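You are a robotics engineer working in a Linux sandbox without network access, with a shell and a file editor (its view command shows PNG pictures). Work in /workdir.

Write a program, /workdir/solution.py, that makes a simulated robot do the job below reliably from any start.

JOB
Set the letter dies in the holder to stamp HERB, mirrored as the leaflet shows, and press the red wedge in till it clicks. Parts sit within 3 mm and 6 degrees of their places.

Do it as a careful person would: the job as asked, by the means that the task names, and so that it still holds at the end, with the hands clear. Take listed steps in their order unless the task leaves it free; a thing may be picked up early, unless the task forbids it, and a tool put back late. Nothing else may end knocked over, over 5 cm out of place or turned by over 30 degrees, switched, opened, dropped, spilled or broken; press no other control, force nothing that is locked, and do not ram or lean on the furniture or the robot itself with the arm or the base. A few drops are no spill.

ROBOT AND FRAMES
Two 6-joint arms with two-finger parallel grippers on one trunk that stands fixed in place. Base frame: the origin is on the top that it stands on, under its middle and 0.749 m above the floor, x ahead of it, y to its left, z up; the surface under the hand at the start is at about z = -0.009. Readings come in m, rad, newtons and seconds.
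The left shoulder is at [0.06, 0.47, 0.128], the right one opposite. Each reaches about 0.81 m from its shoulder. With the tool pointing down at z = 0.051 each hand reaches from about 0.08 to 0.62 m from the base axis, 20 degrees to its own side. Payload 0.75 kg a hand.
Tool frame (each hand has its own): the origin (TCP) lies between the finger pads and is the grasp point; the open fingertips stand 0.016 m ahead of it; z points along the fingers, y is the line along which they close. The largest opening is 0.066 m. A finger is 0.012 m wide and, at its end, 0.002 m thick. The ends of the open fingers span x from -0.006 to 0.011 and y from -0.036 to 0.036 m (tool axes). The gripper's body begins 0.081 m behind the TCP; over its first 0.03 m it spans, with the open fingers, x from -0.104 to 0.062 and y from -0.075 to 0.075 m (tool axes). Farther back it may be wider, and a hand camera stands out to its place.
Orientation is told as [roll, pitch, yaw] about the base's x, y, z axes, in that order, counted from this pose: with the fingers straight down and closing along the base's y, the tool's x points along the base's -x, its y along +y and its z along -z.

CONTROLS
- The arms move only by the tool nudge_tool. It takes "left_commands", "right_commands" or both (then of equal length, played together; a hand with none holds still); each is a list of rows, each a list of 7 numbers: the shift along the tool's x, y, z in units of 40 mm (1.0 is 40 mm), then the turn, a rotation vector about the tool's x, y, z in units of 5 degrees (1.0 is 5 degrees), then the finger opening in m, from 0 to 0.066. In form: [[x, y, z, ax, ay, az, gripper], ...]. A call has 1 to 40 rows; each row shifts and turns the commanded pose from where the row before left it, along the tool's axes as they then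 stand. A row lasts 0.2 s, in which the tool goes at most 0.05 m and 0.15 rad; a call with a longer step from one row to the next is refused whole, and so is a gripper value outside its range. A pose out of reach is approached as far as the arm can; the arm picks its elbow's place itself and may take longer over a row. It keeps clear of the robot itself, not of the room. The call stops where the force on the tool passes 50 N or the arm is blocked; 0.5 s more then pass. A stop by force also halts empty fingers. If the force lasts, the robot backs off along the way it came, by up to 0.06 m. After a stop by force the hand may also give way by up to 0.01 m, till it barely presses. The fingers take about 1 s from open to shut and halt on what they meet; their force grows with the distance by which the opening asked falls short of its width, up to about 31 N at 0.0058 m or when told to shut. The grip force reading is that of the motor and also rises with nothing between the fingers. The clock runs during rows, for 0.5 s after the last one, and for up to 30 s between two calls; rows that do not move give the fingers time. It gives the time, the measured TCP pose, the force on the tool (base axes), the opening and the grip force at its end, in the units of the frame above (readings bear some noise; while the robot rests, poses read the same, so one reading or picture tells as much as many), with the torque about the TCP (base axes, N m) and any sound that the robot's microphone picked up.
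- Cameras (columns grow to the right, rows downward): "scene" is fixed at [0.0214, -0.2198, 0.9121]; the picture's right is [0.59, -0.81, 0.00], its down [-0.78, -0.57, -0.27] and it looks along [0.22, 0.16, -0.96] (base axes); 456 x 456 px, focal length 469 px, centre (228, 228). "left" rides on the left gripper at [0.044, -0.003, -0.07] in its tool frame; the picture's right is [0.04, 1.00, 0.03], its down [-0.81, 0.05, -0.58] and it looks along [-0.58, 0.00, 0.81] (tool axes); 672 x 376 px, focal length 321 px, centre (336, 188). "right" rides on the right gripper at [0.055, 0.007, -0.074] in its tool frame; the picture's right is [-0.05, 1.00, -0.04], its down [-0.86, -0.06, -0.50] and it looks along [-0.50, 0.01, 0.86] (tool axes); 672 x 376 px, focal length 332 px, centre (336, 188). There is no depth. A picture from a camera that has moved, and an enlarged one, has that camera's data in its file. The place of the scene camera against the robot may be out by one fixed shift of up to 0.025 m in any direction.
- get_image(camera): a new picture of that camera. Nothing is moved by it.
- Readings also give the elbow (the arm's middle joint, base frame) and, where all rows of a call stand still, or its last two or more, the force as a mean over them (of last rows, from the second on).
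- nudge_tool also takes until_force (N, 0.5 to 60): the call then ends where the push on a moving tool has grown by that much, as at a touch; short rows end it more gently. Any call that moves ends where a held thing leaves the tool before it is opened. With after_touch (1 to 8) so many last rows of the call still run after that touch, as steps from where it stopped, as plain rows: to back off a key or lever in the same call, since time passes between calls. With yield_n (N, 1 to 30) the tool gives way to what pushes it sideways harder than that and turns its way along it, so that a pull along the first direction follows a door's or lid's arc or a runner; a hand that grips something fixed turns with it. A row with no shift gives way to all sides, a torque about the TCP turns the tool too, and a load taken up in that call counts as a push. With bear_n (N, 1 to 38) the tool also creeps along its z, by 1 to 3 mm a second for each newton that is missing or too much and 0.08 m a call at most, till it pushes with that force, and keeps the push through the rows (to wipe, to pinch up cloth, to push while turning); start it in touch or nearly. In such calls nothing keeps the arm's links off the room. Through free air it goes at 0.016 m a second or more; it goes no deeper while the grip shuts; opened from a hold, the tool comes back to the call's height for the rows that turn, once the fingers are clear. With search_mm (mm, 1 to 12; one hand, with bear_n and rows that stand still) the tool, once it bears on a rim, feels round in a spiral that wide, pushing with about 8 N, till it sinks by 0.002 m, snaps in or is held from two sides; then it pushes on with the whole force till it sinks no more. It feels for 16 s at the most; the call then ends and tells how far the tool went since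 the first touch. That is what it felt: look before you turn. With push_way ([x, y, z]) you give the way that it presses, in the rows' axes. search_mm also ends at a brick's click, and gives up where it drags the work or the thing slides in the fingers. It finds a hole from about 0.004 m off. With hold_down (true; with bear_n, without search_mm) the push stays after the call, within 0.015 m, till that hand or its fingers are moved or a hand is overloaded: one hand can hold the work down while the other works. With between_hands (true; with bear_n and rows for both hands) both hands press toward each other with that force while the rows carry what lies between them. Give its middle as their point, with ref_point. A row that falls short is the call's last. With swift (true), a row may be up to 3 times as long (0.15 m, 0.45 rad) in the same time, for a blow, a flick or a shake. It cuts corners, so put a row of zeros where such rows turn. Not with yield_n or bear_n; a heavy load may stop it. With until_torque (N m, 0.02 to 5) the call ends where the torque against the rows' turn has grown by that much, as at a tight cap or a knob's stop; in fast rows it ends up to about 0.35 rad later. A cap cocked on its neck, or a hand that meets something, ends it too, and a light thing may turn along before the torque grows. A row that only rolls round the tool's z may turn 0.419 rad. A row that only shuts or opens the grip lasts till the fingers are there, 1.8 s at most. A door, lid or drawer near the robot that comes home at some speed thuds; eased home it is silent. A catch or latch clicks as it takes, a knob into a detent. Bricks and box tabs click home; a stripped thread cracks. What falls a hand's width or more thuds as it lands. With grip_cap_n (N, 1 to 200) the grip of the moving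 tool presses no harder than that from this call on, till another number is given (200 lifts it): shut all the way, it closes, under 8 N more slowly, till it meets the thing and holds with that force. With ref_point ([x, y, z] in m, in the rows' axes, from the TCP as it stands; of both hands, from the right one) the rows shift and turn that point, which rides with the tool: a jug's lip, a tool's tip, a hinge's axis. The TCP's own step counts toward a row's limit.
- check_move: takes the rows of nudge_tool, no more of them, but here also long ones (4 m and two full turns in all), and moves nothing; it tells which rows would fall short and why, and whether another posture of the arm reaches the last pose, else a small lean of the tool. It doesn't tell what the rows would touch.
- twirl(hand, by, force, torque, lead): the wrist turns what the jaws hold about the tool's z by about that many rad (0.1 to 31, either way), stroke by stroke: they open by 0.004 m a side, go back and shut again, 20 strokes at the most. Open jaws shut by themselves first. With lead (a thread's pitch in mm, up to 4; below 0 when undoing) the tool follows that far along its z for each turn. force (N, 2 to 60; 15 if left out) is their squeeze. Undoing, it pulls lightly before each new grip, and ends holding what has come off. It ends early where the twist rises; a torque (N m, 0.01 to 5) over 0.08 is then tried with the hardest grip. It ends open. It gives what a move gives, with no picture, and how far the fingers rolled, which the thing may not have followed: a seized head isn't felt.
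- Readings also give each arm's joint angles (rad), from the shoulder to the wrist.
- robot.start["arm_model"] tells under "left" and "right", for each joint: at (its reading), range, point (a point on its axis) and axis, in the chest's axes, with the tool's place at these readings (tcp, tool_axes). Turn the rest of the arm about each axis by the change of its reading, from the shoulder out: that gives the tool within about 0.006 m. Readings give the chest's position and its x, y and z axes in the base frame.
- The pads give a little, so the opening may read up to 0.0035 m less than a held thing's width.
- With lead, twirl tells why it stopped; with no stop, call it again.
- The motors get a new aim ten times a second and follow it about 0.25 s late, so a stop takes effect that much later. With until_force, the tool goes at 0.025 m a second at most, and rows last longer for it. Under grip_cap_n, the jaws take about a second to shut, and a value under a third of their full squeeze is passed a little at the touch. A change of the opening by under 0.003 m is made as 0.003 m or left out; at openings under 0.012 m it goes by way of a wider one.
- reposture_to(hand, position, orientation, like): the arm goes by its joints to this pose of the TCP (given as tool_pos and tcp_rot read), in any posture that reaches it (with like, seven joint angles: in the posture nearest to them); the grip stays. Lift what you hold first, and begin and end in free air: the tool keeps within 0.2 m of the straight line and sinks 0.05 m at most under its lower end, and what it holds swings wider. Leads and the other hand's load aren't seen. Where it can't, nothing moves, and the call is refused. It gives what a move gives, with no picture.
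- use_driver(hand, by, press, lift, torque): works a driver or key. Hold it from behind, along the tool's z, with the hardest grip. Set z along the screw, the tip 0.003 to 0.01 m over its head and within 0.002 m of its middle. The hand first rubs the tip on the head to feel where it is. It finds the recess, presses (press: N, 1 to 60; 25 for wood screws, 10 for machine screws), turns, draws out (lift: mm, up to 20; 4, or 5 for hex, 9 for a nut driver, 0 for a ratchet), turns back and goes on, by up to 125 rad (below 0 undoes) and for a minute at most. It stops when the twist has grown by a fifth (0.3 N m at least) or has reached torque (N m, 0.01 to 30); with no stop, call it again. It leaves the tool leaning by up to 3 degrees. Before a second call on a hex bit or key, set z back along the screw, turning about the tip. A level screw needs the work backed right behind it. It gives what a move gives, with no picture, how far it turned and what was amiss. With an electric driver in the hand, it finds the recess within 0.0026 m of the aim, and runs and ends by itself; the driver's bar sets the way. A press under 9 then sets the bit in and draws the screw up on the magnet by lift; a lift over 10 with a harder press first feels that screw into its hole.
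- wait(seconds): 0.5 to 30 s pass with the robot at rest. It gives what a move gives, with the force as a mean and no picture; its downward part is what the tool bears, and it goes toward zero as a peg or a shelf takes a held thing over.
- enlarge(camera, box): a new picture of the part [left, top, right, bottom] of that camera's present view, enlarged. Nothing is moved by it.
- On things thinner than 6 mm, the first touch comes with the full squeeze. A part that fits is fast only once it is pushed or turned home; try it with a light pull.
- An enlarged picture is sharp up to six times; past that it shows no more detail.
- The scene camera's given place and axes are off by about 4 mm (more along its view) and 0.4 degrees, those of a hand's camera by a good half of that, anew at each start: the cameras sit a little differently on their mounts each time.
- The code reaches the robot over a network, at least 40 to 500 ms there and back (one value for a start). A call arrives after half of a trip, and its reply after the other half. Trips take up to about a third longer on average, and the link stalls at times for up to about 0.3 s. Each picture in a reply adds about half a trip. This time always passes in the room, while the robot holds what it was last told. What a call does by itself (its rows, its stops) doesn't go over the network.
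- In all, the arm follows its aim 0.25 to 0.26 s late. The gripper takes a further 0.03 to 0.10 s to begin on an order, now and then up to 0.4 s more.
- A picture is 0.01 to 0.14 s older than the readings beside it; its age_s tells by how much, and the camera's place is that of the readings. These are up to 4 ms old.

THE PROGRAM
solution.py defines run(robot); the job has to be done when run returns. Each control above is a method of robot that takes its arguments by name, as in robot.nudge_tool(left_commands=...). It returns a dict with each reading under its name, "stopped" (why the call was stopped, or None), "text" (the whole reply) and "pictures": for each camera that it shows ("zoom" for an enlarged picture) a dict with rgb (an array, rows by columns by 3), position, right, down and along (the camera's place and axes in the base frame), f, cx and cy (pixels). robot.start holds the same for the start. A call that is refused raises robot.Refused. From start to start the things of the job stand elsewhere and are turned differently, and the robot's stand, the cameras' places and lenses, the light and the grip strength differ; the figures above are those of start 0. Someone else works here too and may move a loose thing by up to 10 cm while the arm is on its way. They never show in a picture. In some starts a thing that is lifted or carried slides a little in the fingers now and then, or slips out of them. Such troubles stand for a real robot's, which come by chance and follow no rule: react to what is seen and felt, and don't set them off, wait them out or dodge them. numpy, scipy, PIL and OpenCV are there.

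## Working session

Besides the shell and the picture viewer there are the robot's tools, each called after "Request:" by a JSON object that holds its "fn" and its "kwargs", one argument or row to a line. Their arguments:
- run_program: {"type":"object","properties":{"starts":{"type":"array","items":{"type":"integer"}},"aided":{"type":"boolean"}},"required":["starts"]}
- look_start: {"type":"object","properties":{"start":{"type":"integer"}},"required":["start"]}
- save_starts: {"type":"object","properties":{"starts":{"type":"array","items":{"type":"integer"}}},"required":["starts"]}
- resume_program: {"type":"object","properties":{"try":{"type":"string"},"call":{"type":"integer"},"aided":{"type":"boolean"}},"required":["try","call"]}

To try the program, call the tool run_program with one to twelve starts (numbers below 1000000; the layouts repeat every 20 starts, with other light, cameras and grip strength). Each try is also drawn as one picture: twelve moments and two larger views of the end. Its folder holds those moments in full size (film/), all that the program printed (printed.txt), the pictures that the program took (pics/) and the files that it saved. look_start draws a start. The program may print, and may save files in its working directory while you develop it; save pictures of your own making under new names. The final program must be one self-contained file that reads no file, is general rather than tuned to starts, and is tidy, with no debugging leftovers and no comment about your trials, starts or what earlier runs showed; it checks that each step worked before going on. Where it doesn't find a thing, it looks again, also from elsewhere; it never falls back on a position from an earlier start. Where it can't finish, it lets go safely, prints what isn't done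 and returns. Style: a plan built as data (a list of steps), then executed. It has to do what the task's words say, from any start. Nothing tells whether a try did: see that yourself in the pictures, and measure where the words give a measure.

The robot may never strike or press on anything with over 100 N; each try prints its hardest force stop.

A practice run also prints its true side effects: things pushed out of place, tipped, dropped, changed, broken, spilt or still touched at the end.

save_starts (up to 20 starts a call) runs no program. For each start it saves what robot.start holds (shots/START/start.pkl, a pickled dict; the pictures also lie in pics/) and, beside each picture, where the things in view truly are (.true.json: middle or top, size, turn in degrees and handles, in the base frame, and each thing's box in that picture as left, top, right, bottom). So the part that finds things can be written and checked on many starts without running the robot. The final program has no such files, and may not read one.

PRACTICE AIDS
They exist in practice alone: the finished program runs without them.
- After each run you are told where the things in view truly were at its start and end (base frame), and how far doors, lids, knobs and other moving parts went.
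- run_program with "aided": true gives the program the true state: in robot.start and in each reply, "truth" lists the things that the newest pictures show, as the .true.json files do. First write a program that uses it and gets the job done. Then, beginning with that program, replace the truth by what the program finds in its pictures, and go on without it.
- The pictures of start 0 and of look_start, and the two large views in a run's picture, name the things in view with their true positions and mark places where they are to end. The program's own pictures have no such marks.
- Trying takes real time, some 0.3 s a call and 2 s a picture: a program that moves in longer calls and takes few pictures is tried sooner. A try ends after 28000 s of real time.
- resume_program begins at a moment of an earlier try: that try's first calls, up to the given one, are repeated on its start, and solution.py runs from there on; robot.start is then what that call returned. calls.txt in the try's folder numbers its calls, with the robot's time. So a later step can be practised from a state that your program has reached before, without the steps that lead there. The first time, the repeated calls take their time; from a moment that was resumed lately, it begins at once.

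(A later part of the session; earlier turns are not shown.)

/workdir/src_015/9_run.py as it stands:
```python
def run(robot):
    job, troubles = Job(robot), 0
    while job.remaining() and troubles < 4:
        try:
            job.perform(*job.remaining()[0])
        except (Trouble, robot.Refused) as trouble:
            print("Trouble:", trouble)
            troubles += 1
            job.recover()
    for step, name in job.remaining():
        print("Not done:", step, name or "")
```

```bash
cd /workdir && cat src/5_space.py src/6_planner.py src/7_body.py
```

```text
# ---------------------------------------------------------------- free space

def lattice(*axes):
    return np.array(list(itertools.product(*axes)), float)


def gripper_points(opening):
    return np.vstack([
        *[finger_corners(opening, side, back) for side in (1, -1) for back in (0, 7, 11, 20, 35, 55)],
        lattice((-28, 5, 38), np.linspace(-75, 75, 7), (-80,)),
        lattice((-28, 38), (-75, 75), (-100,)),
        lattice((-105, -80, -55), (-25, 0, 25), (-95,)),
        lattice((-105,), (-25, 0, 25), (-118, -140)),
        lattice((48, 72), (-20, 0, 20), (-73, -97)),
        lattice((-35, 35), (-35, 35), (-170, -230))])


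def box_distance(points, low, high):
    beyond = np.maximum(low - points, points - high)
    return norm(np.maximum(beyond, 0), axis=-1) + np.minimum(beyond.max(-1), 0)


class Space:
    """What the hands have to stay clear of."""

    POSTS = [((0, 0), 55, 110), ((-20, 0), 45, 900), ((60, 470), 115, 20), ((60, -470), 115, 20),
             ((60, 470), 80, 200), ((60, -470), 80, 200)]  # the robot's stand: axis, radius, top

    def __init__(self, world):
        self.world = world
        self.leaflet = (X, 420.0)  # the way across its front edge, and that edge's distance
        self.clutter = np.zeros((0, 3))

    def chart(self, view):
        """Find the leaflet's front edge, and the places where the table isn't bare."""
        grid = lattice(range(0, 760, 4), range(-500, 500, 4), [self.world.table()])
        pixels = view.project(inv(self.world.camera(view)), grid).reshape(190, 250, 2)
        redness, bright, edges = (cv2.remap(a, np.float32(pixels), None, cv2.INTER_LINEAR) for a in
                                  (view.redness, view.rgb[..., 0], abs(view.maps[0][PLAIN])))
        table = np.s_[30:90, 60:190]
        paper = (redness > np.median(redness[table]) / 2) & (redness < 0.15)
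        paper &= bright > np.median(bright[table])
        paper[:80] = False
        paper = cv2.morphologyEx(np.uint8(paper), cv2.MORPH_CLOSE, np.ones((3, 3)))
        paper = cv2.morphologyEx(paper, cv2.MORPH_OPEN, np.ones((5, 5)))
        count, labels, stats, _ = cv2.connectedComponentsWithStats(paper)
        if count > 1 and stats[1:, 4].max() > 1000:
            sheet = grid[labels.ravel() == 1 + stats[1:, 4].argmax()]
            ways = np.array([rot(angle * DEG * Z) @ X for angle in range(-30, 31)])
            depths = sheet @ ways.T
            fronts = np.percentile(depths, 1, axis=0)
            best = (depths < fronts + 10).sum(0).argmax()
            self.leaflet = (ways[best], fronts[best] - 4)
        self.clutter = grid[edges.ravel() > 0.72]

    def before_leaflet(self, points):
        way, front = self.leaflet
        return front - points @ way + 0.25 * (points[..., 2] - self.world.table())

    def distance(self, points, ignore=()):
        """How far points are from the leaflet, the robot's stand and the things."""
        world, least = self.world, self.before_leaflet(points) - 6
        for axis, radius, top in self.POSTS:
            aside = norm(points[..., :2] - axis, axis=-1) - radius
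            least = np.minimum(least, np.maximum(aside, points[..., 2] - top))
        low = points[..., 2] < world.table() + 70
        for key in set(world.things) - set(ignore):
            scale = world.scale(key)
            local = apply(inv(world.pose(key)), points[low])
            gaps = [box_distance(local, *box * scale) for box in SHAPES[key].boxes]
            least[low] = np.min([least[low], *gaps], axis=0)
        return least

    def clearance(self, poses, opening, ignore=()):
        """For tool poses, the hand's least gap to anything, less a margin that grows upward."""
        local = gripper_points(opening)
        points = local @ poses[:, :3, :3].transpose(0, 2, 1) + poses[:, None, :3, 3]
        gaps = np.minimum(self.distance(points, ignore), points[..., 2] - self.world.table())
        return (gaps - 0.05 * norm(local - TIP, axis=1)).min(1)

    def explain_clutter(self, view):
        """Drop the clutter that is only a known thing, as this view saw it."""
        eye, world = self.world.camera(view)[:3, 3], self.world
        for key in world.things:
            M = scaled(inv(world.pose(key)), 1 / world.scale())
            points = apply(M, self.clutter / world.scale())
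            self.clutter = self.clutter[~SHAPES[key].hides(apply(M, eye / world.scale()), points, 22)]

    def crowding(self, points, radius):
        tree = KDTree(self.clutter[:, :2])
        return tree.query_ball_point(points[..., :2], radius, return_length=True)

    def over_clutter(self, poses):
        """Whether the hand's body comes down near something unknown."""
        local = gripper_points(0)
        points = local[local[:, 2] < -60] @ poses[:, :3, :3].transpose(0, 2, 1) + poses[:, None, :3, 3]
        low = points[..., 2] < self.world.table() + 55
        low[low] = self.crowding(points[low], 25) > 20
        return low.any(1)

    def bare_spots(self, name):
        """A few roomy places on the table, spread out between the arms."""
        spots = lattice(range(120, 420, 15), range(-300, 301, 15), [self.world.table() + 12])
        room = self.distance(spots, [name])
        worth = np.minimum(room, 55) - 0.3 * self.crowding(spots, 45) - 0.02 * abs(spots[:, 1])
        worth[room < 35] -= 100
        chosen = []
        for spot in spots[np.argsort(-worth)] * (1, 1, 0):
            if all(norm(spot - other) > 60 for other in chosen):
                chosen.append(spot)
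        return chosen[:10]


# ---------------------------------------------------------------- choosing grasps

Grasp = namedtuple("Grasp", "arm pose span")  # the tool's pose in the part's frame
JAW_ROOM = 13.0


class Planner:
    """Finds the cheapest chain of grasps and set-downs that brings a part to its seat."""

    REGRASP = 1.5

    def __init__(self, world, space):
        self.world, self.space = world, space

    def grasps(self, name):
        shape, scale, found = SHAPES[name], self.world.scale(), []
        for across, pitch in itertools.product(AXES, np.arange(-180, 180, 15) * DEG):
            ahead = rot(pitch * across) @ (X if across[2] else -Z)
            R = np.c_[np.cross(across, ahead), across, ahead]
            height = shape.middle[2] if across[2] else 12.3 - 4.3 * np.clip(1.5 * ahead[2], -1, 1)
            for aside in (2.7, -2.7) if across[1] and ahead[2] < -0.9 else (0,):
                pose = frame(np.array([aside, 0, height]) * scale - R @ TIP, R)
                found += [Grasp(arm, pose, abs(shape.size @ across) * scale)
                          for arm in self.world.arms.values()]
        return found

    def strain(self, arm, poses):
        """How awkward tool poses are for an arm; infinite where it can't take them."""
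        joints = self.world.joints_for(arm, poses)
        room = arm.room(joints)
        cost = (4 * np.maximum(1.05 - joints[:, 2], 0) ** 2 + 4 * np.maximum(0.2 - room, 0)
                + np.arccos(-poses[:, 2, 2].clip(-1, 1)) ** 2 + 0.03 * abs(joints[:, 5]))
        return np.where(room > 0.03, cost, math.inf)

    def costs(self, name, poses, grasps, room=JAW_ROOM):
        """The cost of each grasp (columns) on the part at each of the poses (rows)."""
        table = np.full((len(poses), len(grasps)), math.inf)
        for column, (arm, grip, span) in enumerate(grasps):
            tools = np.array(poses) @ grip
            rows = np.flatnonzero(tools[:, 2, 2] < -0.55)
            if len(rows):
                tools = tools[rows]
                strain = np.mean([self.strain(arm, T) for T in
                                  (tools, raised(tools, 25), tools @ frame(-40 * Z))], axis=0)
                gap = self.space.clearance(tools, span + room, [name])
                table[rows, column] = np.where(gap > -0.5, strain + 1 / (gap + 0.6), math.inf)
                table[rows, column] += 3 * self.space.over_clutter(tools)
        return table

    def seat(self, name):
        return self.world.pose("holder") @ scaled(frame((SEATS[name], 0, FLOOR)), self.world.scale())

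    def seat_costs(self, name, grasps):
        """Fingers that close along the row of dies can't set a part into it."""
        seats = [raised(self.seat(name), 1) @ turn for turn in symmetries(name)]
        leaning = [self.seat(name) @ frame((-2, 0, 1)) @ turn for turn in symmetries(name)]
        costs = np.maximum(self.costs(name, seats, grasps), self.costs(name, leaning, grasps, -6))
        along = np.array([abs(grasp.pose[1, 1]) < 0.7 for grasp in grasps])
        return np.where(along, math.inf, costs)

    def stations(self, name):
        """Ways for the part to lie on bare spots of the table, and the cost onward from each."""
        now = self.world.pose(name)[2, :3]
        faces = [up for up in AXES if up is Z or up @ now > 0.98]
        if abs(now).max() <= 0.98 or now[2] < -0.98:
            faces = AXES
        things = [Thing(name, "table", frame(spot, rot(yaw * DEG * Z)), resting(name, up))
                  for spot in self.space.bare_spots(name) for yaw in range(0, 360, 30)
                  for up in faces]
        poses = [self.world.pose("table") @ thing.base @ scaled(thing.rest, self.world.scale())
                 for thing in things]
        grasps = self.grasps(name)
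        table, onward = self.costs(name, poses, grasps), self.seat_costs(name, grasps).min(0)
        for _ in range(3):
            lying = (table + onward).min(1) + self.REGRASP
            onward = np.minimum(onward, (table + lying[:, None]).min(0))
        return things, poses, lying, onward

    def choose_grasp(self, name):
        grasps = self.grasps(name)
        here = self.costs(name, [self.world.pose(name)], grasps)[0]
        total = here + self.seat_costs(name, grasps).min(0)
        if total.min() >= here.min() + self.REGRASP:
            total = here + self.stations(name)[3]
        if total.min() == math.inf:
            raise Trouble(f"there is no way to take hold of {name}")
        return grasps[total.argmin()]

    def choose_station(self, name, grasp):
        """The best way to set the held part on the table: its cost, its pose and how it lies."""
        things, poses, onward, _ = self.stations(name)
        total = self.costs(name, poses, [grasp])[:, 0] + np.minimum(onward, 1000)
        return total.min(), poses[total.argmin()], things[total.argmin()]

    def choose_target(self, name, grasp):
        """Where the held part goes next: its pose there, and how it lies unless that is its seat."""
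        direct = self.seat_costs(name, [grasp])[:, 0]
        options = [(direct.min(), self.seat(name) @ symmetries(name)[direct.argmin()], None)]
        if direct.min() > self.REGRASP:
            options.append(self.choose_station(name, grasp))
        cost, pose, lying = min(options, key=lambda option: option[0])
        if cost == math.inf:
            raise Trouble(f"there is no place to set {name} down")
        return pose, lying


# ---------------------------------------------------------------- moving and looking

Vantage = namedtuple("Vantage", "cost arm pose")


class Body:
    """Moves the hands by their true poses, and keeps the world up to date by looking."""

    SIGHTS = {RED: [("holder", Z), ("wedge", X), ("wedge", Y), ("wedge", Z)],
              LETTER: [(name, Z) for name in LETTERS]}  # by a patch's kind: name, way that is up

    def __init__(self, robot):
        self.robot = robot
        self.sounds = set()
        self.arms = {side: Arm(robot, side, self.sounds) for side in ("right", "left")}
        self.world = World(self.arms)
        self.space = Space(self.world)
        self.planner = Planner(self.world, self.space)
        self.parked = set()
        self.unsure = set()  # parts that may lie as one of their look-alikes
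        self.outlooks = deque([(None, None)] + [
            (arm, (x, -y * arm.sign, 0)) for x, y in ((260, 150), (330, 20), (160, 40), (220, 300))
            for arm in self.arms.values()])
        for side in self.arms:
            self.world.calibrate_mount(side, robot.start["pictures"][side])

    def route(self, arm, goal, height, bend):
        """Joint angles along a level way from over the hand to over the goal."""
        def at(tip, R):
            lean = np.cross(Z, arm.shoulder - tip)
            for angle in np.arange(0, 40, 2) * DEG:
                T = frame(tip, rot(angle * lean / norm(lean)) @ R) @ frame(-TIP)
                if arm.ik(T)[2] > arm.LOWEST[2]:
                    break
            return arm.ik(T)

        ends = (self.world.pose(arm.side), goal)
        a, b = (np.maximum(apply(T, TIP), (-1e3, -1e3, height)) for T in ends)
        first, last = at(a, ends[0][:3, :3]), at(b, ends[1][:3, :3])
        first[5] = np.unwrap([arm.joints[5], first[5]])[1]
        aside = bend * ((240, -120 * arm.sign, 0) - (a + b) * (0.5, 0.5, 0))
        path = []
        for t in np.linspace(0, 1, int(max(norm(b - a) / 28, abs(last - first).max() / 0.2)) + 3):
            between = first + t * (last - first)
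            tip = a + t * (b - a) + math.sin(math.pi * t) * aside
            path.append([*at(tip, arm.fk(between)[:3, :3])[:5], between[5]])

    def travel(self, arm, goal):
        """Go up, across and down to a pose in free air."""
        if self.world.joints_for(arm, goal)[2] < arm.LOWEST[2] - 0.1:
            raise Trouble(f"the {arm.side} arm doesn't reach")
        routes = []
        for height, bend in itertools.product((85, 150), (0, 0.5, 1)):
            path = self.route(arm, goal, self.world.table() + height, bend)
            gaps = self.space.clearance(np.array([arm.fk(q) for q in path]), arm.opening,
                                        self.world.children(arm.side))
            routes.append((gaps.min(), path - self.world.offsets(arm.side)))
            if gaps.min() > min(20, gaps[0] - 2, gaps[-1] - 2):
                break
        self.parked.discard(arm)
        path = max(routes, key=lambda route: route[0])[1]
        arm.glide([arm.joints, *path, self.world.joints_for(arm, goal)])

    def go(self, arm, goal):
        """Travel, with the other arm out of the way."""
        self.park(*(other for other in self.arms.values() if other is not arm))
        self.travel(arm, goal)

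    def park(self, *arms):
        for arm in arms:
            if arm not in self.parked:
                self.travel(arm, frame((280, -470 * arm.sign, 220), DOWN))
                self.parked.add(arm)

    def move(self, arm, goal, point=TIP, leeway=(0.004, 0.002, 0.008), free=True):
        """A short and slow move that is most exact at a point of the tool. Gives its miss."""
        arm.creep(arm.spare(self.world.joints_for(arm, goal), point, leeway), free)
        return apply(self.world.pose(arm.side), point) - apply(goal, point)

    def settle(self, arm, goal, tolerance, point=TIP):
        """Move until the point is within the tolerance sideways, and near its height."""
        miss = self.move(arm, goal, point)
        for tries in range(8):
            if norm(miss[:2]) < tolerance and abs(miss[2]) < 1 + tolerance:
                break
            last, miss = miss, self.move(arm, goal, point, (0.007, 0.0025, 0.014))
            if tries and norm(last + miss) / 2 > 3 + tolerance:
                raise Trouble(f"the {arm.side} hand is held up")

    def picture(self, camera):
        return self.world.view(camera, self.robot.get_image(camera=camera)["pictures"][camera])

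    def close_up(self, view, point, radius):
        """An enlarged picture of what a view shows around a point."""
        eye = inv(self.world.camera(view))
        share = np.clip(radius * view.f / apply(eye, point)[2] / view.size[1], 1 / 12, 0.5)
        middle = np.clip(view.project(eye, point), share * view.size, (1 - share) * view.size)
        box = np.rint([*(middle - share * view.size), *(middle + share * view.size)]).tolist()
        reply = self.robot.enlarge(camera=view.camera, box=box)
        return self.world.view(view.camera, reply["pictures"]["zoom"])

    def vantages(self, arms, point, distance, headings, elevations):
        """Where a hand's camera can look at a point from (angles in degrees), the best first."""
        found = []
        for arm in arms:
            tilt = math.acos(arm.mount[2, 2]) - 8 * DEG
            back = frame(-arm.mount[:3, 3] - distance * rot(-tilt * Y) @ Z)
            poses = np.array([
                frame(point, rot(heading * DEG * Z) @ rot((tilt + (up - 90) * DEG) * Y) @ DOWN) @ back
                for heading in headings for up in elevations])
            costs = self.planner.strain(arm, poses) + 3 * self.space.over_clutter(poses)
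            costs[self.space.clearance(poses, 66) < 25] = math.inf
            found += [Vantage(cost, arm, pose) for cost, pose in zip(costs, poses) if cost < math.inf]
        return sorted(found, key=lambda vantage: vantage.cost)

    def view_from(self, vantage):
        if not self.world.children(vantage.arm.side):
            vantage.arm.opening = 66
        self.go(vantage.arm, vantage.pose)
        return self.picture(vantage.arm.side)

    def interpret(self, zoom, spot, usual, fallen):
        """The quality and the thing for a patch: a usual sight, or one of the fallen parts."""
        world, gap = self.world, self.space.distance(spot[None], self.unplaced())
        results = [world.identify(zoom, spot, usual) if gap > 0 else (0, None)]
        if fallen and gap > 0 and results[0][0] < FAINT:
            results.append(world.identify(zoom, spot, itertools.product(fallen, AXES)))
        if fallen and gap < 30 and results[0][0] < SURE:
            quality, thing = world.identify(zoom, spot, itertools.product(fallen, SLANTS), 12)
            results.append((quality - 0.04, thing))
        return max(results, key=lambda result: result[0])

    def unplaced(self):
        return [key for key, thing in self.world.things.items()
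                if {key, thing.parent} & self.world.missing]

    def scan(self, view, fallen=()):
        """Identify the patches that no known thing accounts for. Fallen parts may lie any way."""
        world, found, camera = self.world, [], self.world.camera(view)
        for key in set(world.things) - {"holder", *self.unplaced()}:
            view.cover(world.in_camera(view, key), SHAPES[key].samples[:, :3])
        centre = world.ground(view, view.centre, 0)
        for kind, pixel in view.blobs(view.f / norm(centre - camera[:3, 3])):
            spot = world.ground(view, pixel, 20 if kind == LETTER else 14)
            gap = self.space.distance(spot[None], world.things if fallen else self.unplaced())
            wanted = world.missing & {name for name, _ in self.SIGHTS[kind]}
            if wanted and gap > 6 and 0 < spot[0] < 600 and abs(spot[1]) < 480:
                zoom = self.close_up(view, spot, 110 if "holder" in wanted else 60)
                around = spot + 15 * np.array(AXES)
                if zoom.shows(zoom.project(inv(camera), around)).all():
                    found.append((*self.interpret(zoom, spot, self.SIGHTS[kind], wanted & set(fallen)), zoom))
        for quality, thing, zoom in sorted(found, key=lambda result: -result[0]):
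            if quality > SURE and thing.name in world.missing:
                lift = thing.base[2, 3]
                pixel = view.project(inv(camera), apply(thing.base, (world.table() + 14) * Z))
                spot = world.ground(view, pixel, 14 + lift)
                if lift or self.space.distance(spot[None], self.unplaced()) > 0:
                    world.discover(zoom, thing._replace(base=frame((*spot[:2], lift), thing.base[:3, :3])))
                    if lift or thing.name == "wedge" or thing.rest[2, 2] < 0.9:
                        self.unsure.add(thing.name)

    def overviews(self):
        """Views of the whole table: the scene camera's, and the hands' from above."""
        for arm, point in list(self.outlooks):
            if arm is None:
                self.park(*self.arms.values())
                yield self.picture("scene")
            else:
                for vantage in self.vantages([arm], point, 340, range(0, 360, 30), (60, 70, 80))[:1]:
                    yield self.view_from(vantage)

    def find(self, names):
        """Look for things until all are found, from the second round on also for fallen ones."""
        world = self.world
        for fallen in (set(world.index), set(PARTS)):
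            for view in self.overviews() if world.missing & set(names) else ():
                self.follow(view, set(world.children("table")) - world.missing)
                self.scan(view, world.missing & set(PARTS) & fallen)
                if not world.missing & set(names):
                    return
        if world.missing & set(names):
            raise Trouble("not found: " + ", ".join(sorted(world.missing & set(names))))

    def examine(self, name):
        """Tell how a part lies from its look-alikes, by looking at it from several sides."""
        world, thing = self.world, self.world.things[name]
        rivals = [thing._replace(rest=thing.rest @ turn) for turn in look_alikes(name)]
        scores, leeway = np.zeros(len(rivals)), spread(2, 0.3, 0, 2)
        side = min(world.pose(name)[:3, :2].T, key=lambda axis: abs(axis[2]))
        heading, aslant = math.atan2(side[1], side[0]) / DEG, 20 if name == "wedge" else 45
        vantages = []
        for turn in heading + np.array([-aslant, aslant, 180 - aslant, 180 + aslant]):
            vantages += self.vantages(self.arms.values(), world.middle(name), 170,
                                      (turn - 15, turn, turn + 15), (30, 40))[:1]
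        for vantage in sorted(vantages, key=lambda vantage: vantage.cost):
            view = self.view_from(vantage)
            self.follow(view, set(world.children("table")) - {name})
            zoom = self.close_up(view, world.middle(name), 32)
            fits = [world.trial(zoom, rival, leeway) for rival in rivals]
            scores += [(fit.quality - GOOD) * fit.samples for fit in fits]
            world.things[name] = rivals[scores.argmax()]
            world.loosen(name, leeway)
            world.observe(zoom, name)
            if scores.max() > max(np.sort(scores)[-2], 0) + 22:
                return self.unsure.discard(name)
        if scores.max() < 0:
            self.outlooks.rotate(-1)
            world.forget(name)
            raise Trouble(f"{name} is not where it should be")

    def follow(self, view, keys):
        for key in sorted(keys, key=lambda key: key != "holder"):
            self.world.observe(view, key)

    def require(self, view, key, least=GOOD):
        """Measure a thing that isn't held; forget it if it has gone."""
        if not self.world.track(view, key, spread(5, 0.5, 0.2, 5), least):
            self.world.forget(key)
            raise Trouble(f"{key} is not where it should be")
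```

```bash
cd /workdir && cat src/8_job.py src/9_run.py; cat mk.sh; cat dev/wrap.py dev/x_drop.py dev/ed.py
```

```text
# ---------------------------------------------------------------- the job

class Job(Body):
    """The steps of the plan."""

    def __init__(self, robot):
        super().__init__(robot)
        self.done = set()

    def remaining(self):
        """The steps of the plan that aren't done, or have come undone."""
        seated = [None, *self.world.children("holder")]
        self.done = {(step, name) for step, name in self.done if name in seated}
        return [step for step in PLAN if step not in self.done]

    def perform(self, step, name):
        getattr(self, step)(*filter(None, [name]))
        self.done.add((step, name))

    def recover(self):
        """Set down what is still held, and draw the hands back."""
        world = self.world
        for arm in self.arms.values():
            for name in world.children(arm.side):
                arm.grip(arm.opening)
                if arm.width < arm.opening + 2.5:
                    world.forget(name)
            if arm.opening < 66 and not world.children(arm.side):
                self.let_go(arm)
        self.park(*self.arms.values())
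        for arm in self.arms.values():
            for name in world.children(arm.side):
                self.scan(self.picture("scene"))
                self.set_down(arm, *self.planner.choose_station(name, self.grasp(arm, name))[1:])
                self.park(arm)

    def survey(self):
        world, scene = self.world, self.picture("scene")
        self.space.chart(scene)
        self.find(["holder"] + PARTS)
        for arm in self.arms.values():
            for headings, distance in ((range(0, 180, 30), 240), (range(180, 360, 30), 190)):
                for vantage in self.vantages([arm], world.middle("holder"), distance, headings,
                                             range(40, 81, 10))[:1]:
                    self.follow(self.view_from(vantage), ["holder", *world.things])
        self.space.chart(scene)
        self.space.explain_clutter(scene)

    def insert(self, name):
        for _ in range(6):
            self.find(["holder", name])
            if name in self.unsure:
                self.examine(name)
            if self.is_seated(name, 4, 8 * DEG):
                return self.note_seated(name)
            arm = self.pick(name)
            pose, lying = self.planner.choose_target(name, self.grasp(arm, name))
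            if lying is None:
                return self.set_in(arm, name, pose)
            self.set_down(arm, pose, lying)
        raise Trouble(f"{name} doesn't get to the holder")

    def is_seated(self, name, distance, angle):
        offsets = [untwist(inv(self.planner.seat(name) @ turn) @ self.world.pose(name))
                   for turn in symmetries(name)]
        return any(norm(offset[:3]) < distance and norm(offset[3:]) < angle for offset in offsets)

    def note_seated(self, name):
        thing = Thing(name, "holder", frame(SEATS[name] * self.world.scale() * X), frame(FLOOR * Z))
        self.world.put(name, thing, spread(1, 1.5 if name == "wedge" else 0.1, 0.2, 1.5))

    def pick(self, name):
        world = self.world
        arm, grip, span = self.planner.choose_grasp(name)
        arm.opening = span + JAW_ROOM
        self.go(arm, world.pose(name) @ grip @ frame(-45 * Z))
        self.require(self.close_up(self.picture(arm.side), world.middle(name), 40), name, SURE)
        self.settle(arm, world.pose(name) @ grip @ frame(-18 * Z), 2)
        self.require(self.picture(arm.side), name)
        self.settle(arm, world.pose(name) @ grip, 1)
        arm.grip(span - 7)
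        if abs(arm.width - span + 1.5) > 3:
            world.forget(name)
            raise Trouble(f"the fingers missed {name}")
        world.attach(name, arm.side)
        self.move(arm, raised(world.pose(arm.side), 25))
        view = self.picture(arm.side)
        world.observe(view, name)
        self.check_hold(view, name)
        return arm

    def grasp(self, arm, name):
        return Grasp(arm, inv(self.world.pose(name)) @ self.world.pose(arm.side), arm.width)

    def check_hold(self, view, name):
        if not self.world.watch(view, name):
            raise Trouble(f"{name} is not in the fingers as it should be")

    def let_go(self, arm):
        arm.bear(arm.joints, 0)
        arm.grip(min(arm.width + JAW_ROOM, 66))

    def set_down(self, arm, pose, lying):
        world, name = self.world, lying.name
        self.go(arm, raised(pose, 35) @ self.grasp(arm, name).pose)
        view = self.picture(arm.side)
        self.follow(view, world.children("table"))
        world.watch(view, name)
        self.settle(arm, raised(pose, 6) @ self.grasp(arm, name).pose, 2)
        self.move(arm, raised(pose, -0.5) @ self.grasp(arm, name).pose, free=False)
        self.let_go(arm)
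        world.put(name, lying, spread(2, 0.1, 0.2, 3))
        self.move(arm, world.pose(arm.side) @ frame(-35 * Z))

    def look_at_holder(self, arm):
        """Measure the holder, the parts in it and the part in the hand."""
        view = self.picture(arm.side)
        self.require(view, "holder")
        for name in self.world.children(arm.side):
            self.check_hold(view, name)
        for name in self.world.children("holder"):
            self.world.track(view, name, spread(1.5, 0, 0, 1))
        return view

    def set_in(self, arm, name, seat):
        """Dip one edge of the tilted part into the slot, lean it on the wall, slide it down."""
        world, scale = self.world, self.world.scale()
        turn = inv(self.planner.seat(name)) @ seat
        half, roll = SHAPES[name].size * scale / 2, 3 / SHAPES[name].size[1]
        end, side = np.multiply((POCKET_END, POCKET_HALF) if name == "wedge"
                                else (SLOT_END, SLOT_HALF), scale)

        def aim(x, off_wall, depth, tilt=roll):
            place = frame((x, wall * (side - off_wall), RIM * scale - depth), rot(-wall * tilt * X))
            pose = world.pose("holder") @ place @ frame(-wall * half[1] * Y) @ turn
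            return pose @ self.grasp(arm, name).pose

        def feel(*stop):
            """Move in touch with the holder. Gives the depth that the low edge reaches."""
            low_edge = apply(inv(turn @ self.grasp(arm, name).pose), wall * half[1] * Y)
            self.move(arm, aim(*stop), low_edge, (0.012, 0.0008, 0.04), free=False)
            return RIM * scale - apply(self.in_holder(arm.side), low_edge)[2]

        def enter():
            entry = min(self.row_end(name) + half[0] + 3, end - half[0] - 1.5)
            self.settle(arm, aim(entry + 2, 2.5, -3), 1.5)
            feel(entry, 2.5, -3)
            depth = feel(entry, 2.5, 4.5)
            if depth < 1.5:
                feel(entry - 2, 3, depth)
                depth = feel(entry - 2, 3, 6)
            for push, lift in ((2, 0), (4, 0.7), (7, 0.7)):
                feel(entry - push / 3, -push, depth - lift)
                depth = feel(entry - push / 3, -push, 10)
                if depth > 5.5:
                    return True
            return False

        home, strains = SEATS[name] * scale, {}
        for wall in (1, -1):
            strains[wall] = self.planner.strain(arm, aim(home, 3, -26)[None])[0]
        wall = min(strains, key=strains.get)
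        self.go(arm, aim(home + 5, 3, -28))
        self.sounds.clear()
        for _ in range(4):
            self.look_at_holder(arm)
            self.settle(arm, aim(home + 4, 3, -22), 2)
            self.settle(arm, aim(home + 4, 3, -4), 2)
            self.look_at_holder(arm)
            if enter():
                break
            self.move(arm, raised(world.pose(arm.side), 25))
        else:
            raise Trouble(f"{name} doesn't enter the holder")
        feel(self.in_holder(name)[0, 3], 0, 11, 0)
        packed = self.packed_end(name) + half[0]
        for x in {"H": [home], "wedge": []}.get(name, [packed - 1.5, packed - 4]):
            feel(x, 0.4, 11, 0)
            if self.in_holder(name)[0, 3] < packed + 1:
                break
        proud = self.in_holder(name)[2, 3] - FLOOR * scale
        if proud > 4:
            self.move(arm, raised(world.pose(arm.side), -proud), free=False)
        self.look_at_holder(arm)
        if self.in_holder(name)[2, 3] > RIM * scale - 5:
            raise Trouble(f"{name} doesn't go down into the holder")
        self.let_go(arm)
        self.note_seated(name)
        self.move(arm, world.pose(arm.side) @ frame(-40 * Z))
        self.require(self.look_at_holder(arm), name, FAINT if name == "wedge" else GOOD)

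    def in_holder(self, key):
        return inv(self.world.pose("holder")) @ self.world.pose(key)

    def packed_end(self, name):
        """Where, along the holder, the parts before this one end when they are packed tight."""
        widths = [SHAPES[other].size[0] for other in PARTS[:PARTS.index(name)]]
        return (SLOT_START + sum(widths)) * self.world.scale()

    def row_end(self, name):
        """Where the parts before this one end as they stand."""
        sides = [self.in_holder(other)[0, 3] + SHAPES[other].size[0] * self.world.scale() / 2
                 for other in PARTS[:PARTS.index(name)]]
        return max([self.packed_end(name), *sides])

    def press(self, name):
        """Push the wedge home with the shut fingers."""
        world = self.world
        top = apply(self.in_holder(name), 2 * SHAPES[name].middle * world.scale()) + X

        def aim(yaw, height):
            return world.pose("holder") @ frame(top + height * Z, rot(yaw * Z) @ DOWN) @ frame(-TIP)

        arm, yaw = min(itertools.product(self.arms.values(), np.arange(4) * math.pi / 2),
                       key=lambda way: self.planner.strain(way[0], aim(way[1], 20)[None])[0])
        arm.opening = 66
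        self.go(arm, aim(yaw, 25))
        self.require(self.look_at_holder(arm), name, FAINT)
        arm.grip(4)
        self.settle(arm, aim(yaw, 3), 1)
        self.move(arm, aim(yaw, -2), leeway=(0.012, 0, 0.04), free=False)
        touch = arm.joints
        for force in (6, 12, 18, 24, 30, 35, 40, 44):
            arm.bear(touch, force)
            if self.clicked() or norm(arm.reply[f"{arm.side}_ft_force"]) > 44:
                break
        arm.bear(touch, 0)
        self.move(arm, raised(world.pose(arm.side), 30))
        arm.grip(66)
        if not self.clicked():
            raise Trouble("the wedge didn't click")

    def clicked(self):
        return any("snap" in sound or "click" in sound for sound in self.sounds)

    def inspect(self):
        """Look at the finished stamp, tell what is amiss, and draw the hands back."""
        view = self.view_from(self.vantages(self.arms.values(), self.world.middle("holder"), 190,
                                            range(0, 360, 30), (60, 70))[0])
        self.world.track(view, "holder", spread(5, 0.5, 0.2, 5))
        for name in PARTS:
            seen = self.world.track(view, name, spread(1.5, 1.5, 0, 1), FAINT)
            if not (seen and self.is_seated(name, 3, 6 * DEG)):
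                print(f"Not done: {name} is not seen in its place in the locked holder")
        self.park(*self.arms.values())


def run(robot):
    job = Job(robot)
    for attempts_left in reversed(range(14)):
        try:
            job.recover()
            while attempts_left and job.remaining():
                job.perform(*job.remaining()[0])
            break
        except (Trouble, robot.Refused) as trouble:
            print("Trouble:", trouble)
    for step, name in job.remaining():
        print("Not done:", step, name or "")
cd /workdir; if [ "$1" = final ]; then cat src/[1-9]*.py > solution.py; else cat src/[1-9]*.py dev/wrap.py $1 > solution.py; fi; python -c "import ast;ast.parse(open('/workdir/solution.py').read())"; wc -l solution.py

# ---- dev wrapper
import pickle,traceback,time,inspect as _insp
np.set_printoptions(precision=1,suppress=True,linewidth=200,floatmode='fixed')
_TN={n:f'letter {n.lower()} die' for n in 'BREHASL'};_TN.update(wedge='locking wedge',holder='die holder')
_LOG=open('log.txt','w');_print=print
def print(*a): _print(*a,file=_LOG,flush=True)
_L=dict(calls=[],moves=[],fits=[]);_S=dict(n=0,truth={},job=None)
class _Proxy:
    def __init__(s,r): s.r=r;s.start=r.start;s.Refused=r.Refused;_L['start']=r.start
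    def __getattr__(s,k):
        def f(**kw):
            _S['n']+=1;o=getattr(s.r,k)(**kw);_L['calls'].append((k,kw,o))
            _S['truth']={t['name']:t for t in o.get('truth') or []}
            if k=='nudge_tool':
                extra=[l for l in o['text'].split('\n') if not l.startswith(('left','right','time_s','chest'))]
                if extra: print('   TEXT',_S['n'],extra)
            return o
        return f
def _who(): return [f.function for f in _insp.stack(0) if f.function not in('follow','move','go') and (f.function in vars(Job) or f.function in vars(Body) or f.function in('grip','feel','bear'))][:2]
def _six(T): return untwist(T)/[1,1,1,DEG,DEG,DEG]
def _rel(w,n):
    T=inv(_S['job'].planner.seat(n))@w.pose(n)
    return min((_six(T@t) for t in symmetries(n)),key=lambda v:norm(v[3:]))
def _true(w,key):
    t=_S['truth'].get(_TN[key]);h=_S['truth'].get('die holder')
    return f" TRUE mid{rot(-h['yaw']*DEG*Z)@(np.array(t['centre'])-h['centre'])*1000-np.array([SEATS[key],0,FLOOR-13.5+SHAPES[key].size[2]/2])*w.scale()} {(t['yaw']-h['yaw']+180)%360-180} {t['tilt']}" if t and h else ''
_send=Arm.send
def send(s,poses,**k):
    q0=s.joints
    try: return _send(s,poses,**k)
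    finally:
        w=_S['job'].world;held=w.children(s.side);who=_who()
        _L['moves'].append((_S['n'],s.side,who,q0,[s.ik(T) for T in poses],s.joints,s.reply[s.side+'_ft_force']))
        print(_S['n'],s.side[0],'<'.join(who),len(poses),'F',np.array(s.reply[s.side+'_ft_force']),'w%.1f'%s.width,k or '',(held[0],) if held else '',_rel(w,held[0]) if held and 'holder' in w.things else apply(w.pose(s.side),TIP),_true(w,held[0]) if held else _true(w,'wedge') if 'press' in who else '')
Arm.send=send
_obs=World.observe
def observe(w,view,key,*a,**k):
    if w is not _S['job'].world: return _obs(w,view,key,*a,**k)
    T0=w.in_camera(view,key);f=_obs(w,view,key,*a,**k)
    if f is not NO_FIT:
        T=w.in_camera(view,key);_L['fits'].append((_S['n'],key,f.quality,T0@twist(f.change),w.visible(view,key,T0@twist(f.change))))
        t=_S['truth'].get(_TN[key]);h=_S['truth'].get('die holder');ex=''
        if key in PARTS and w.things[key].parent!='table' and 'holder' in w.things:
            ex=f'rel{_rel(w,key)}'
            ex+=_true(w,key)
        print('  ',_S['n'],'fit',view.camera[0],key,'%.2f'%f.quality,_six(twist(f.change)),ex)
    return f
World.observe=observe
def _trace(cls,name,show=lambda r:''):
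    o=getattr(cls,name)
    def f(s,*a,**k):
        if cls is not World and cls is not Planner: print('>>',name,[x for x in a if isinstance(x,(str,list)) and name!='scan'])
        try: r=o(s,*a,**k)
        except Trouble as e: print('!! TROUBLE in',name,e);raise
        if show(r): print('  =',name,show(r))
        return r
    setattr(cls,name,f)
for _n in('survey','insert','pick','set_down','set_in','press','inspect','recover'): _trace(Job,_n)
_trace(Body,'scan');_trace(Body,'examine')
_trace(World,'identify',lambda r:f'{r[1].name} {r[0]:.2f} {r[1].base[:2,3]} up{r[1].rest[2,:3]}')
_trace(Planner,'choose_grasp',lambda g:f'{g.arm.side} y{g.pose[:3,1]} z{g.pose[:3,2]}')
_trace(Planner,'choose_target',lambda r:f'{"seat" if r[1] is None else "table"} {r[0][:3,3]} up{r[0][2,:3]}')
_init=Job.__init__
def init(s,r): _S['job']=s;_init(s,r)
Job.__init__=init
_run=run
def run(robot):
    t=time.process_time()
    try: _run(_Proxy(robot))
    except Exception: print(traceback.format_exc())
    w=_S['job'].world
    print('cpu',round(time.process_time()-t),'scale %.3f'%w.scale(),[w[h,'joints']/DEG for h in w.arms])
    pickle.dump(_L,open('data.pkl','wb'))

# forced drops
_D=dict(rng=None,left=None)
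def _rng(s):
    if _D['rng'] is None:
        _D['rng']=np.random.default_rng(int(s.robot.start['pictures']['scene']['rgb'].sum())%100000);_D['left']=set(PARTS)
    return _D['rng']
_pk=Job.pick
def pick(s,name):
    arm=_pk(s,name);r=_rng(s);w=s.world
    if name in _D['left']:
        _D['left'].discard(name)
        T=w.pose(arm.side);a=r.uniform(0,6.28);axis=np.array([math.cos(a),math.sin(a),0])
        if r.random()<HOLDER_SHARE:
            tip=apply(w.pose('holder'),(r.uniform(-50,50),r.uniform(-25,25),r.uniform(72,85)));tilt=r.uniform(0,.5)
        else:
            tip=apply(T,TIP)+r.uniform(5,40)*Z;tilt=r.uniform(.4,.8)
        for k in range(20):
            G=frame(tip,rot(axis*tilt)@T[:3,:3])@frame(-TIP)
            if s.planner.strain(arm,G[None])[0]<2.5 and G[2,2]<-.6: break
            a=r.uniform(0,6.28);axis=np.array([math.cos(a),math.sin(a),0])
        s.go(arm,G);o=arm.opening;arm.grip(o+30);arm.grip(o)
        print('FORCED DROP',name,_true(w,name))
        raise Trouble('forced drop')
    return arm
Job.pick=pick
HOLDER_SHARE=1.0
def sub(p,*pairs):
    import glob
    p=glob.glob(f'/workdir/src/{p}_*')[0] if len(str(p))==1 else p
    s=open(p).read()
    for a,b in zip(pairs[::2],pairs[1::2]):
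        if isinstance(a,tuple):
            i=s.index(a[0]);j=s.index(a[1],i) if a[1] else len(s);s=s[:i]+b+s[j:]
        else:
            assert s.count(a)==1,(s.count(a),a);s=s.replace(a,b)
    open(p,'w').write(s)
```

```bash
cd /workdir && sh mk.sh && grep -n "Trouble\|identify\|>> \|FORCED" runs/019_start11/log.txt | head -80
```

```text
1585 solution.py
1:>> recover []
4:>> survey []
5:>> scan []
6:  = identify holder 0.93 [263.4 -63.0] up[0.0 0.0 1.0]
7:  = identify holder 0.93 [261.9 -60.9] up[0.0 0.0 1.0]
8:  = identify wedge 0.93 [183.0   0.0] up[1.0 0.0 0.0]
9:  = identify R 0.94 [ 276.5 -333.2] up[0.0 0.0 1.0]
10:  = identify L 0.95 [ 309.1 -220.6] up[0.0 0.0 1.0]
11:  = identify L 0.02 [267.5 -77.8] up[0.0 0.0 1.0]
12:  = identify B -0.06 [287.9  -7.2] up[0.0 0.0 1.0]
13:  = identify L 0.16 [293.7  39.1] up[0.0 0.0 1.0]
14:  = identify E 0.95 [ 189.6 -110.2] up[0.0 0.0 1.0]
15:  = identify L -0.17 [373.9  77.3] up[0.0 0.0 1.0]
16:  = identify E 0.13 [174.4   5.1] up[0.0 0.0 1.0]
17:  = identify H 0.95 [94.8 49.0] up[0.0 0.0 1.0]
18:  = identify S 0.90 [259.8 250.7] up[0.0 0.0 1.0]
19:  = identify B 0.94 [128.7 154.0] up[0.0 0.0 1.0]
20:  = identify A 0.93 [156.7 233.8] up[0.0 0.0 1.0]
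21:  = identify A 0.93 [157.2 233.3] up[0.0 0.0 1.0]
53:>> insert ['B']
54:>> pick ['B']
67:FORCED DROP B  TRUE mid[35.3 18.9 11.9] -78.0 0
69:Trouble: forced drop
70:>> recover []
75:>> insert ['B']
84:>> scan []
85:  = identify B 0.86 [316.9 -45.8] up[0.0 0.0 1.0]
86:  = identify B 0.66 [268.1 -66.0] up[-0.5  0.7 -0.4]
87:  = identify B 0.71 [282.1  29.9] up[ 0.2  0.0 -1.0]
89:>> pick ['B']
95:Trouble: B is not where it should be
96:>> recover []
100:>> insert ['B']
109:>> scan []
110:  = identify B 0.57 [263.6 -67.2] up[ 0.9 -0.2 -0.5]
111:  = identify B 0.89 [316.7 -44.8] up[0.0 0.0 1.0]
112:  = identify B 0.51 [289.8  25.1] up[ 0.3  0.4 -0.9]
114:>> pick ['B']
120:Trouble: B is not where it should be
121:>> recover []
125:>> insert ['B']
134:>> scan []
135:  = identify B 0.67 [268.1 -65.6] up[-0.5  0.7 -0.4]
136:  = identify B 0.90 [316.6 -44.5] up[0.0 0.0 1.0]
137:  = identify B 0.73 [282.5  30.7] up[ 0.2  0.0 -1.0]
139:>> pick ['B']
145:Trouble: B is not where it should be
146:>> recover []
150:>> insert ['B']
159:>> scan []
160:  = identify B 0.91 [315.8 -44.2] up[0.0 0.0 1.0]
161:  = identify B 0.58 [263.0 -67.0] up[ 0.9 -0.2 -0.5]
162:  = identify B 0.70 [283.2  30.4] up[ 0.2  0.0 -1.0]
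164:>> pick ['B']
170:Trouble: B is not where it should be
171:>> recover []
175:>> insert ['B']
184:>> scan []
185:  = identify B 0.66 [268.2 -65.5] up[-0.5  0.7 -0.4]
186:  = identify B 0.92 [316.4 -44.4] up[0.0 0.0 1.0]
187:  = identify B 0.63 [283.1  30.6] up[ 0.2  0.0 -1.0]
189:>> pick ['B']
195:Trouble: B is not where it should be
196:>> recover []
200:>> insert ['B']
209:>> scan []
210:  = identify B 0.57 [262.0 -67.0] up[ 0.9 -0.2 -0.5]
211:  = identify B 0.93 [316.2 -44.6] up[0.0 0.0 1.0]
212:  = identify B 0.62 [281.9  30.3] up[ 0.2  0.0 -1.0]
214:>> pick ['B']
220:Trouble: B is not where it should be
221:>> recover []
225:>> insert ['B']
234:>> scan []
235:  = identify B 0.66 [267.9 -66.2] up[-0.5  0.7 -0.4]
236:  = identify B 0.93 [315.5 -44.6] up[0.0 0.0 1.0]
237:  = identify B 0.65 [283.1  30.5] up[ 0.2  0.0 -1.0]
239:>> pick ['B']
245:Trouble: B is not where it should be
246:>> recover []
```

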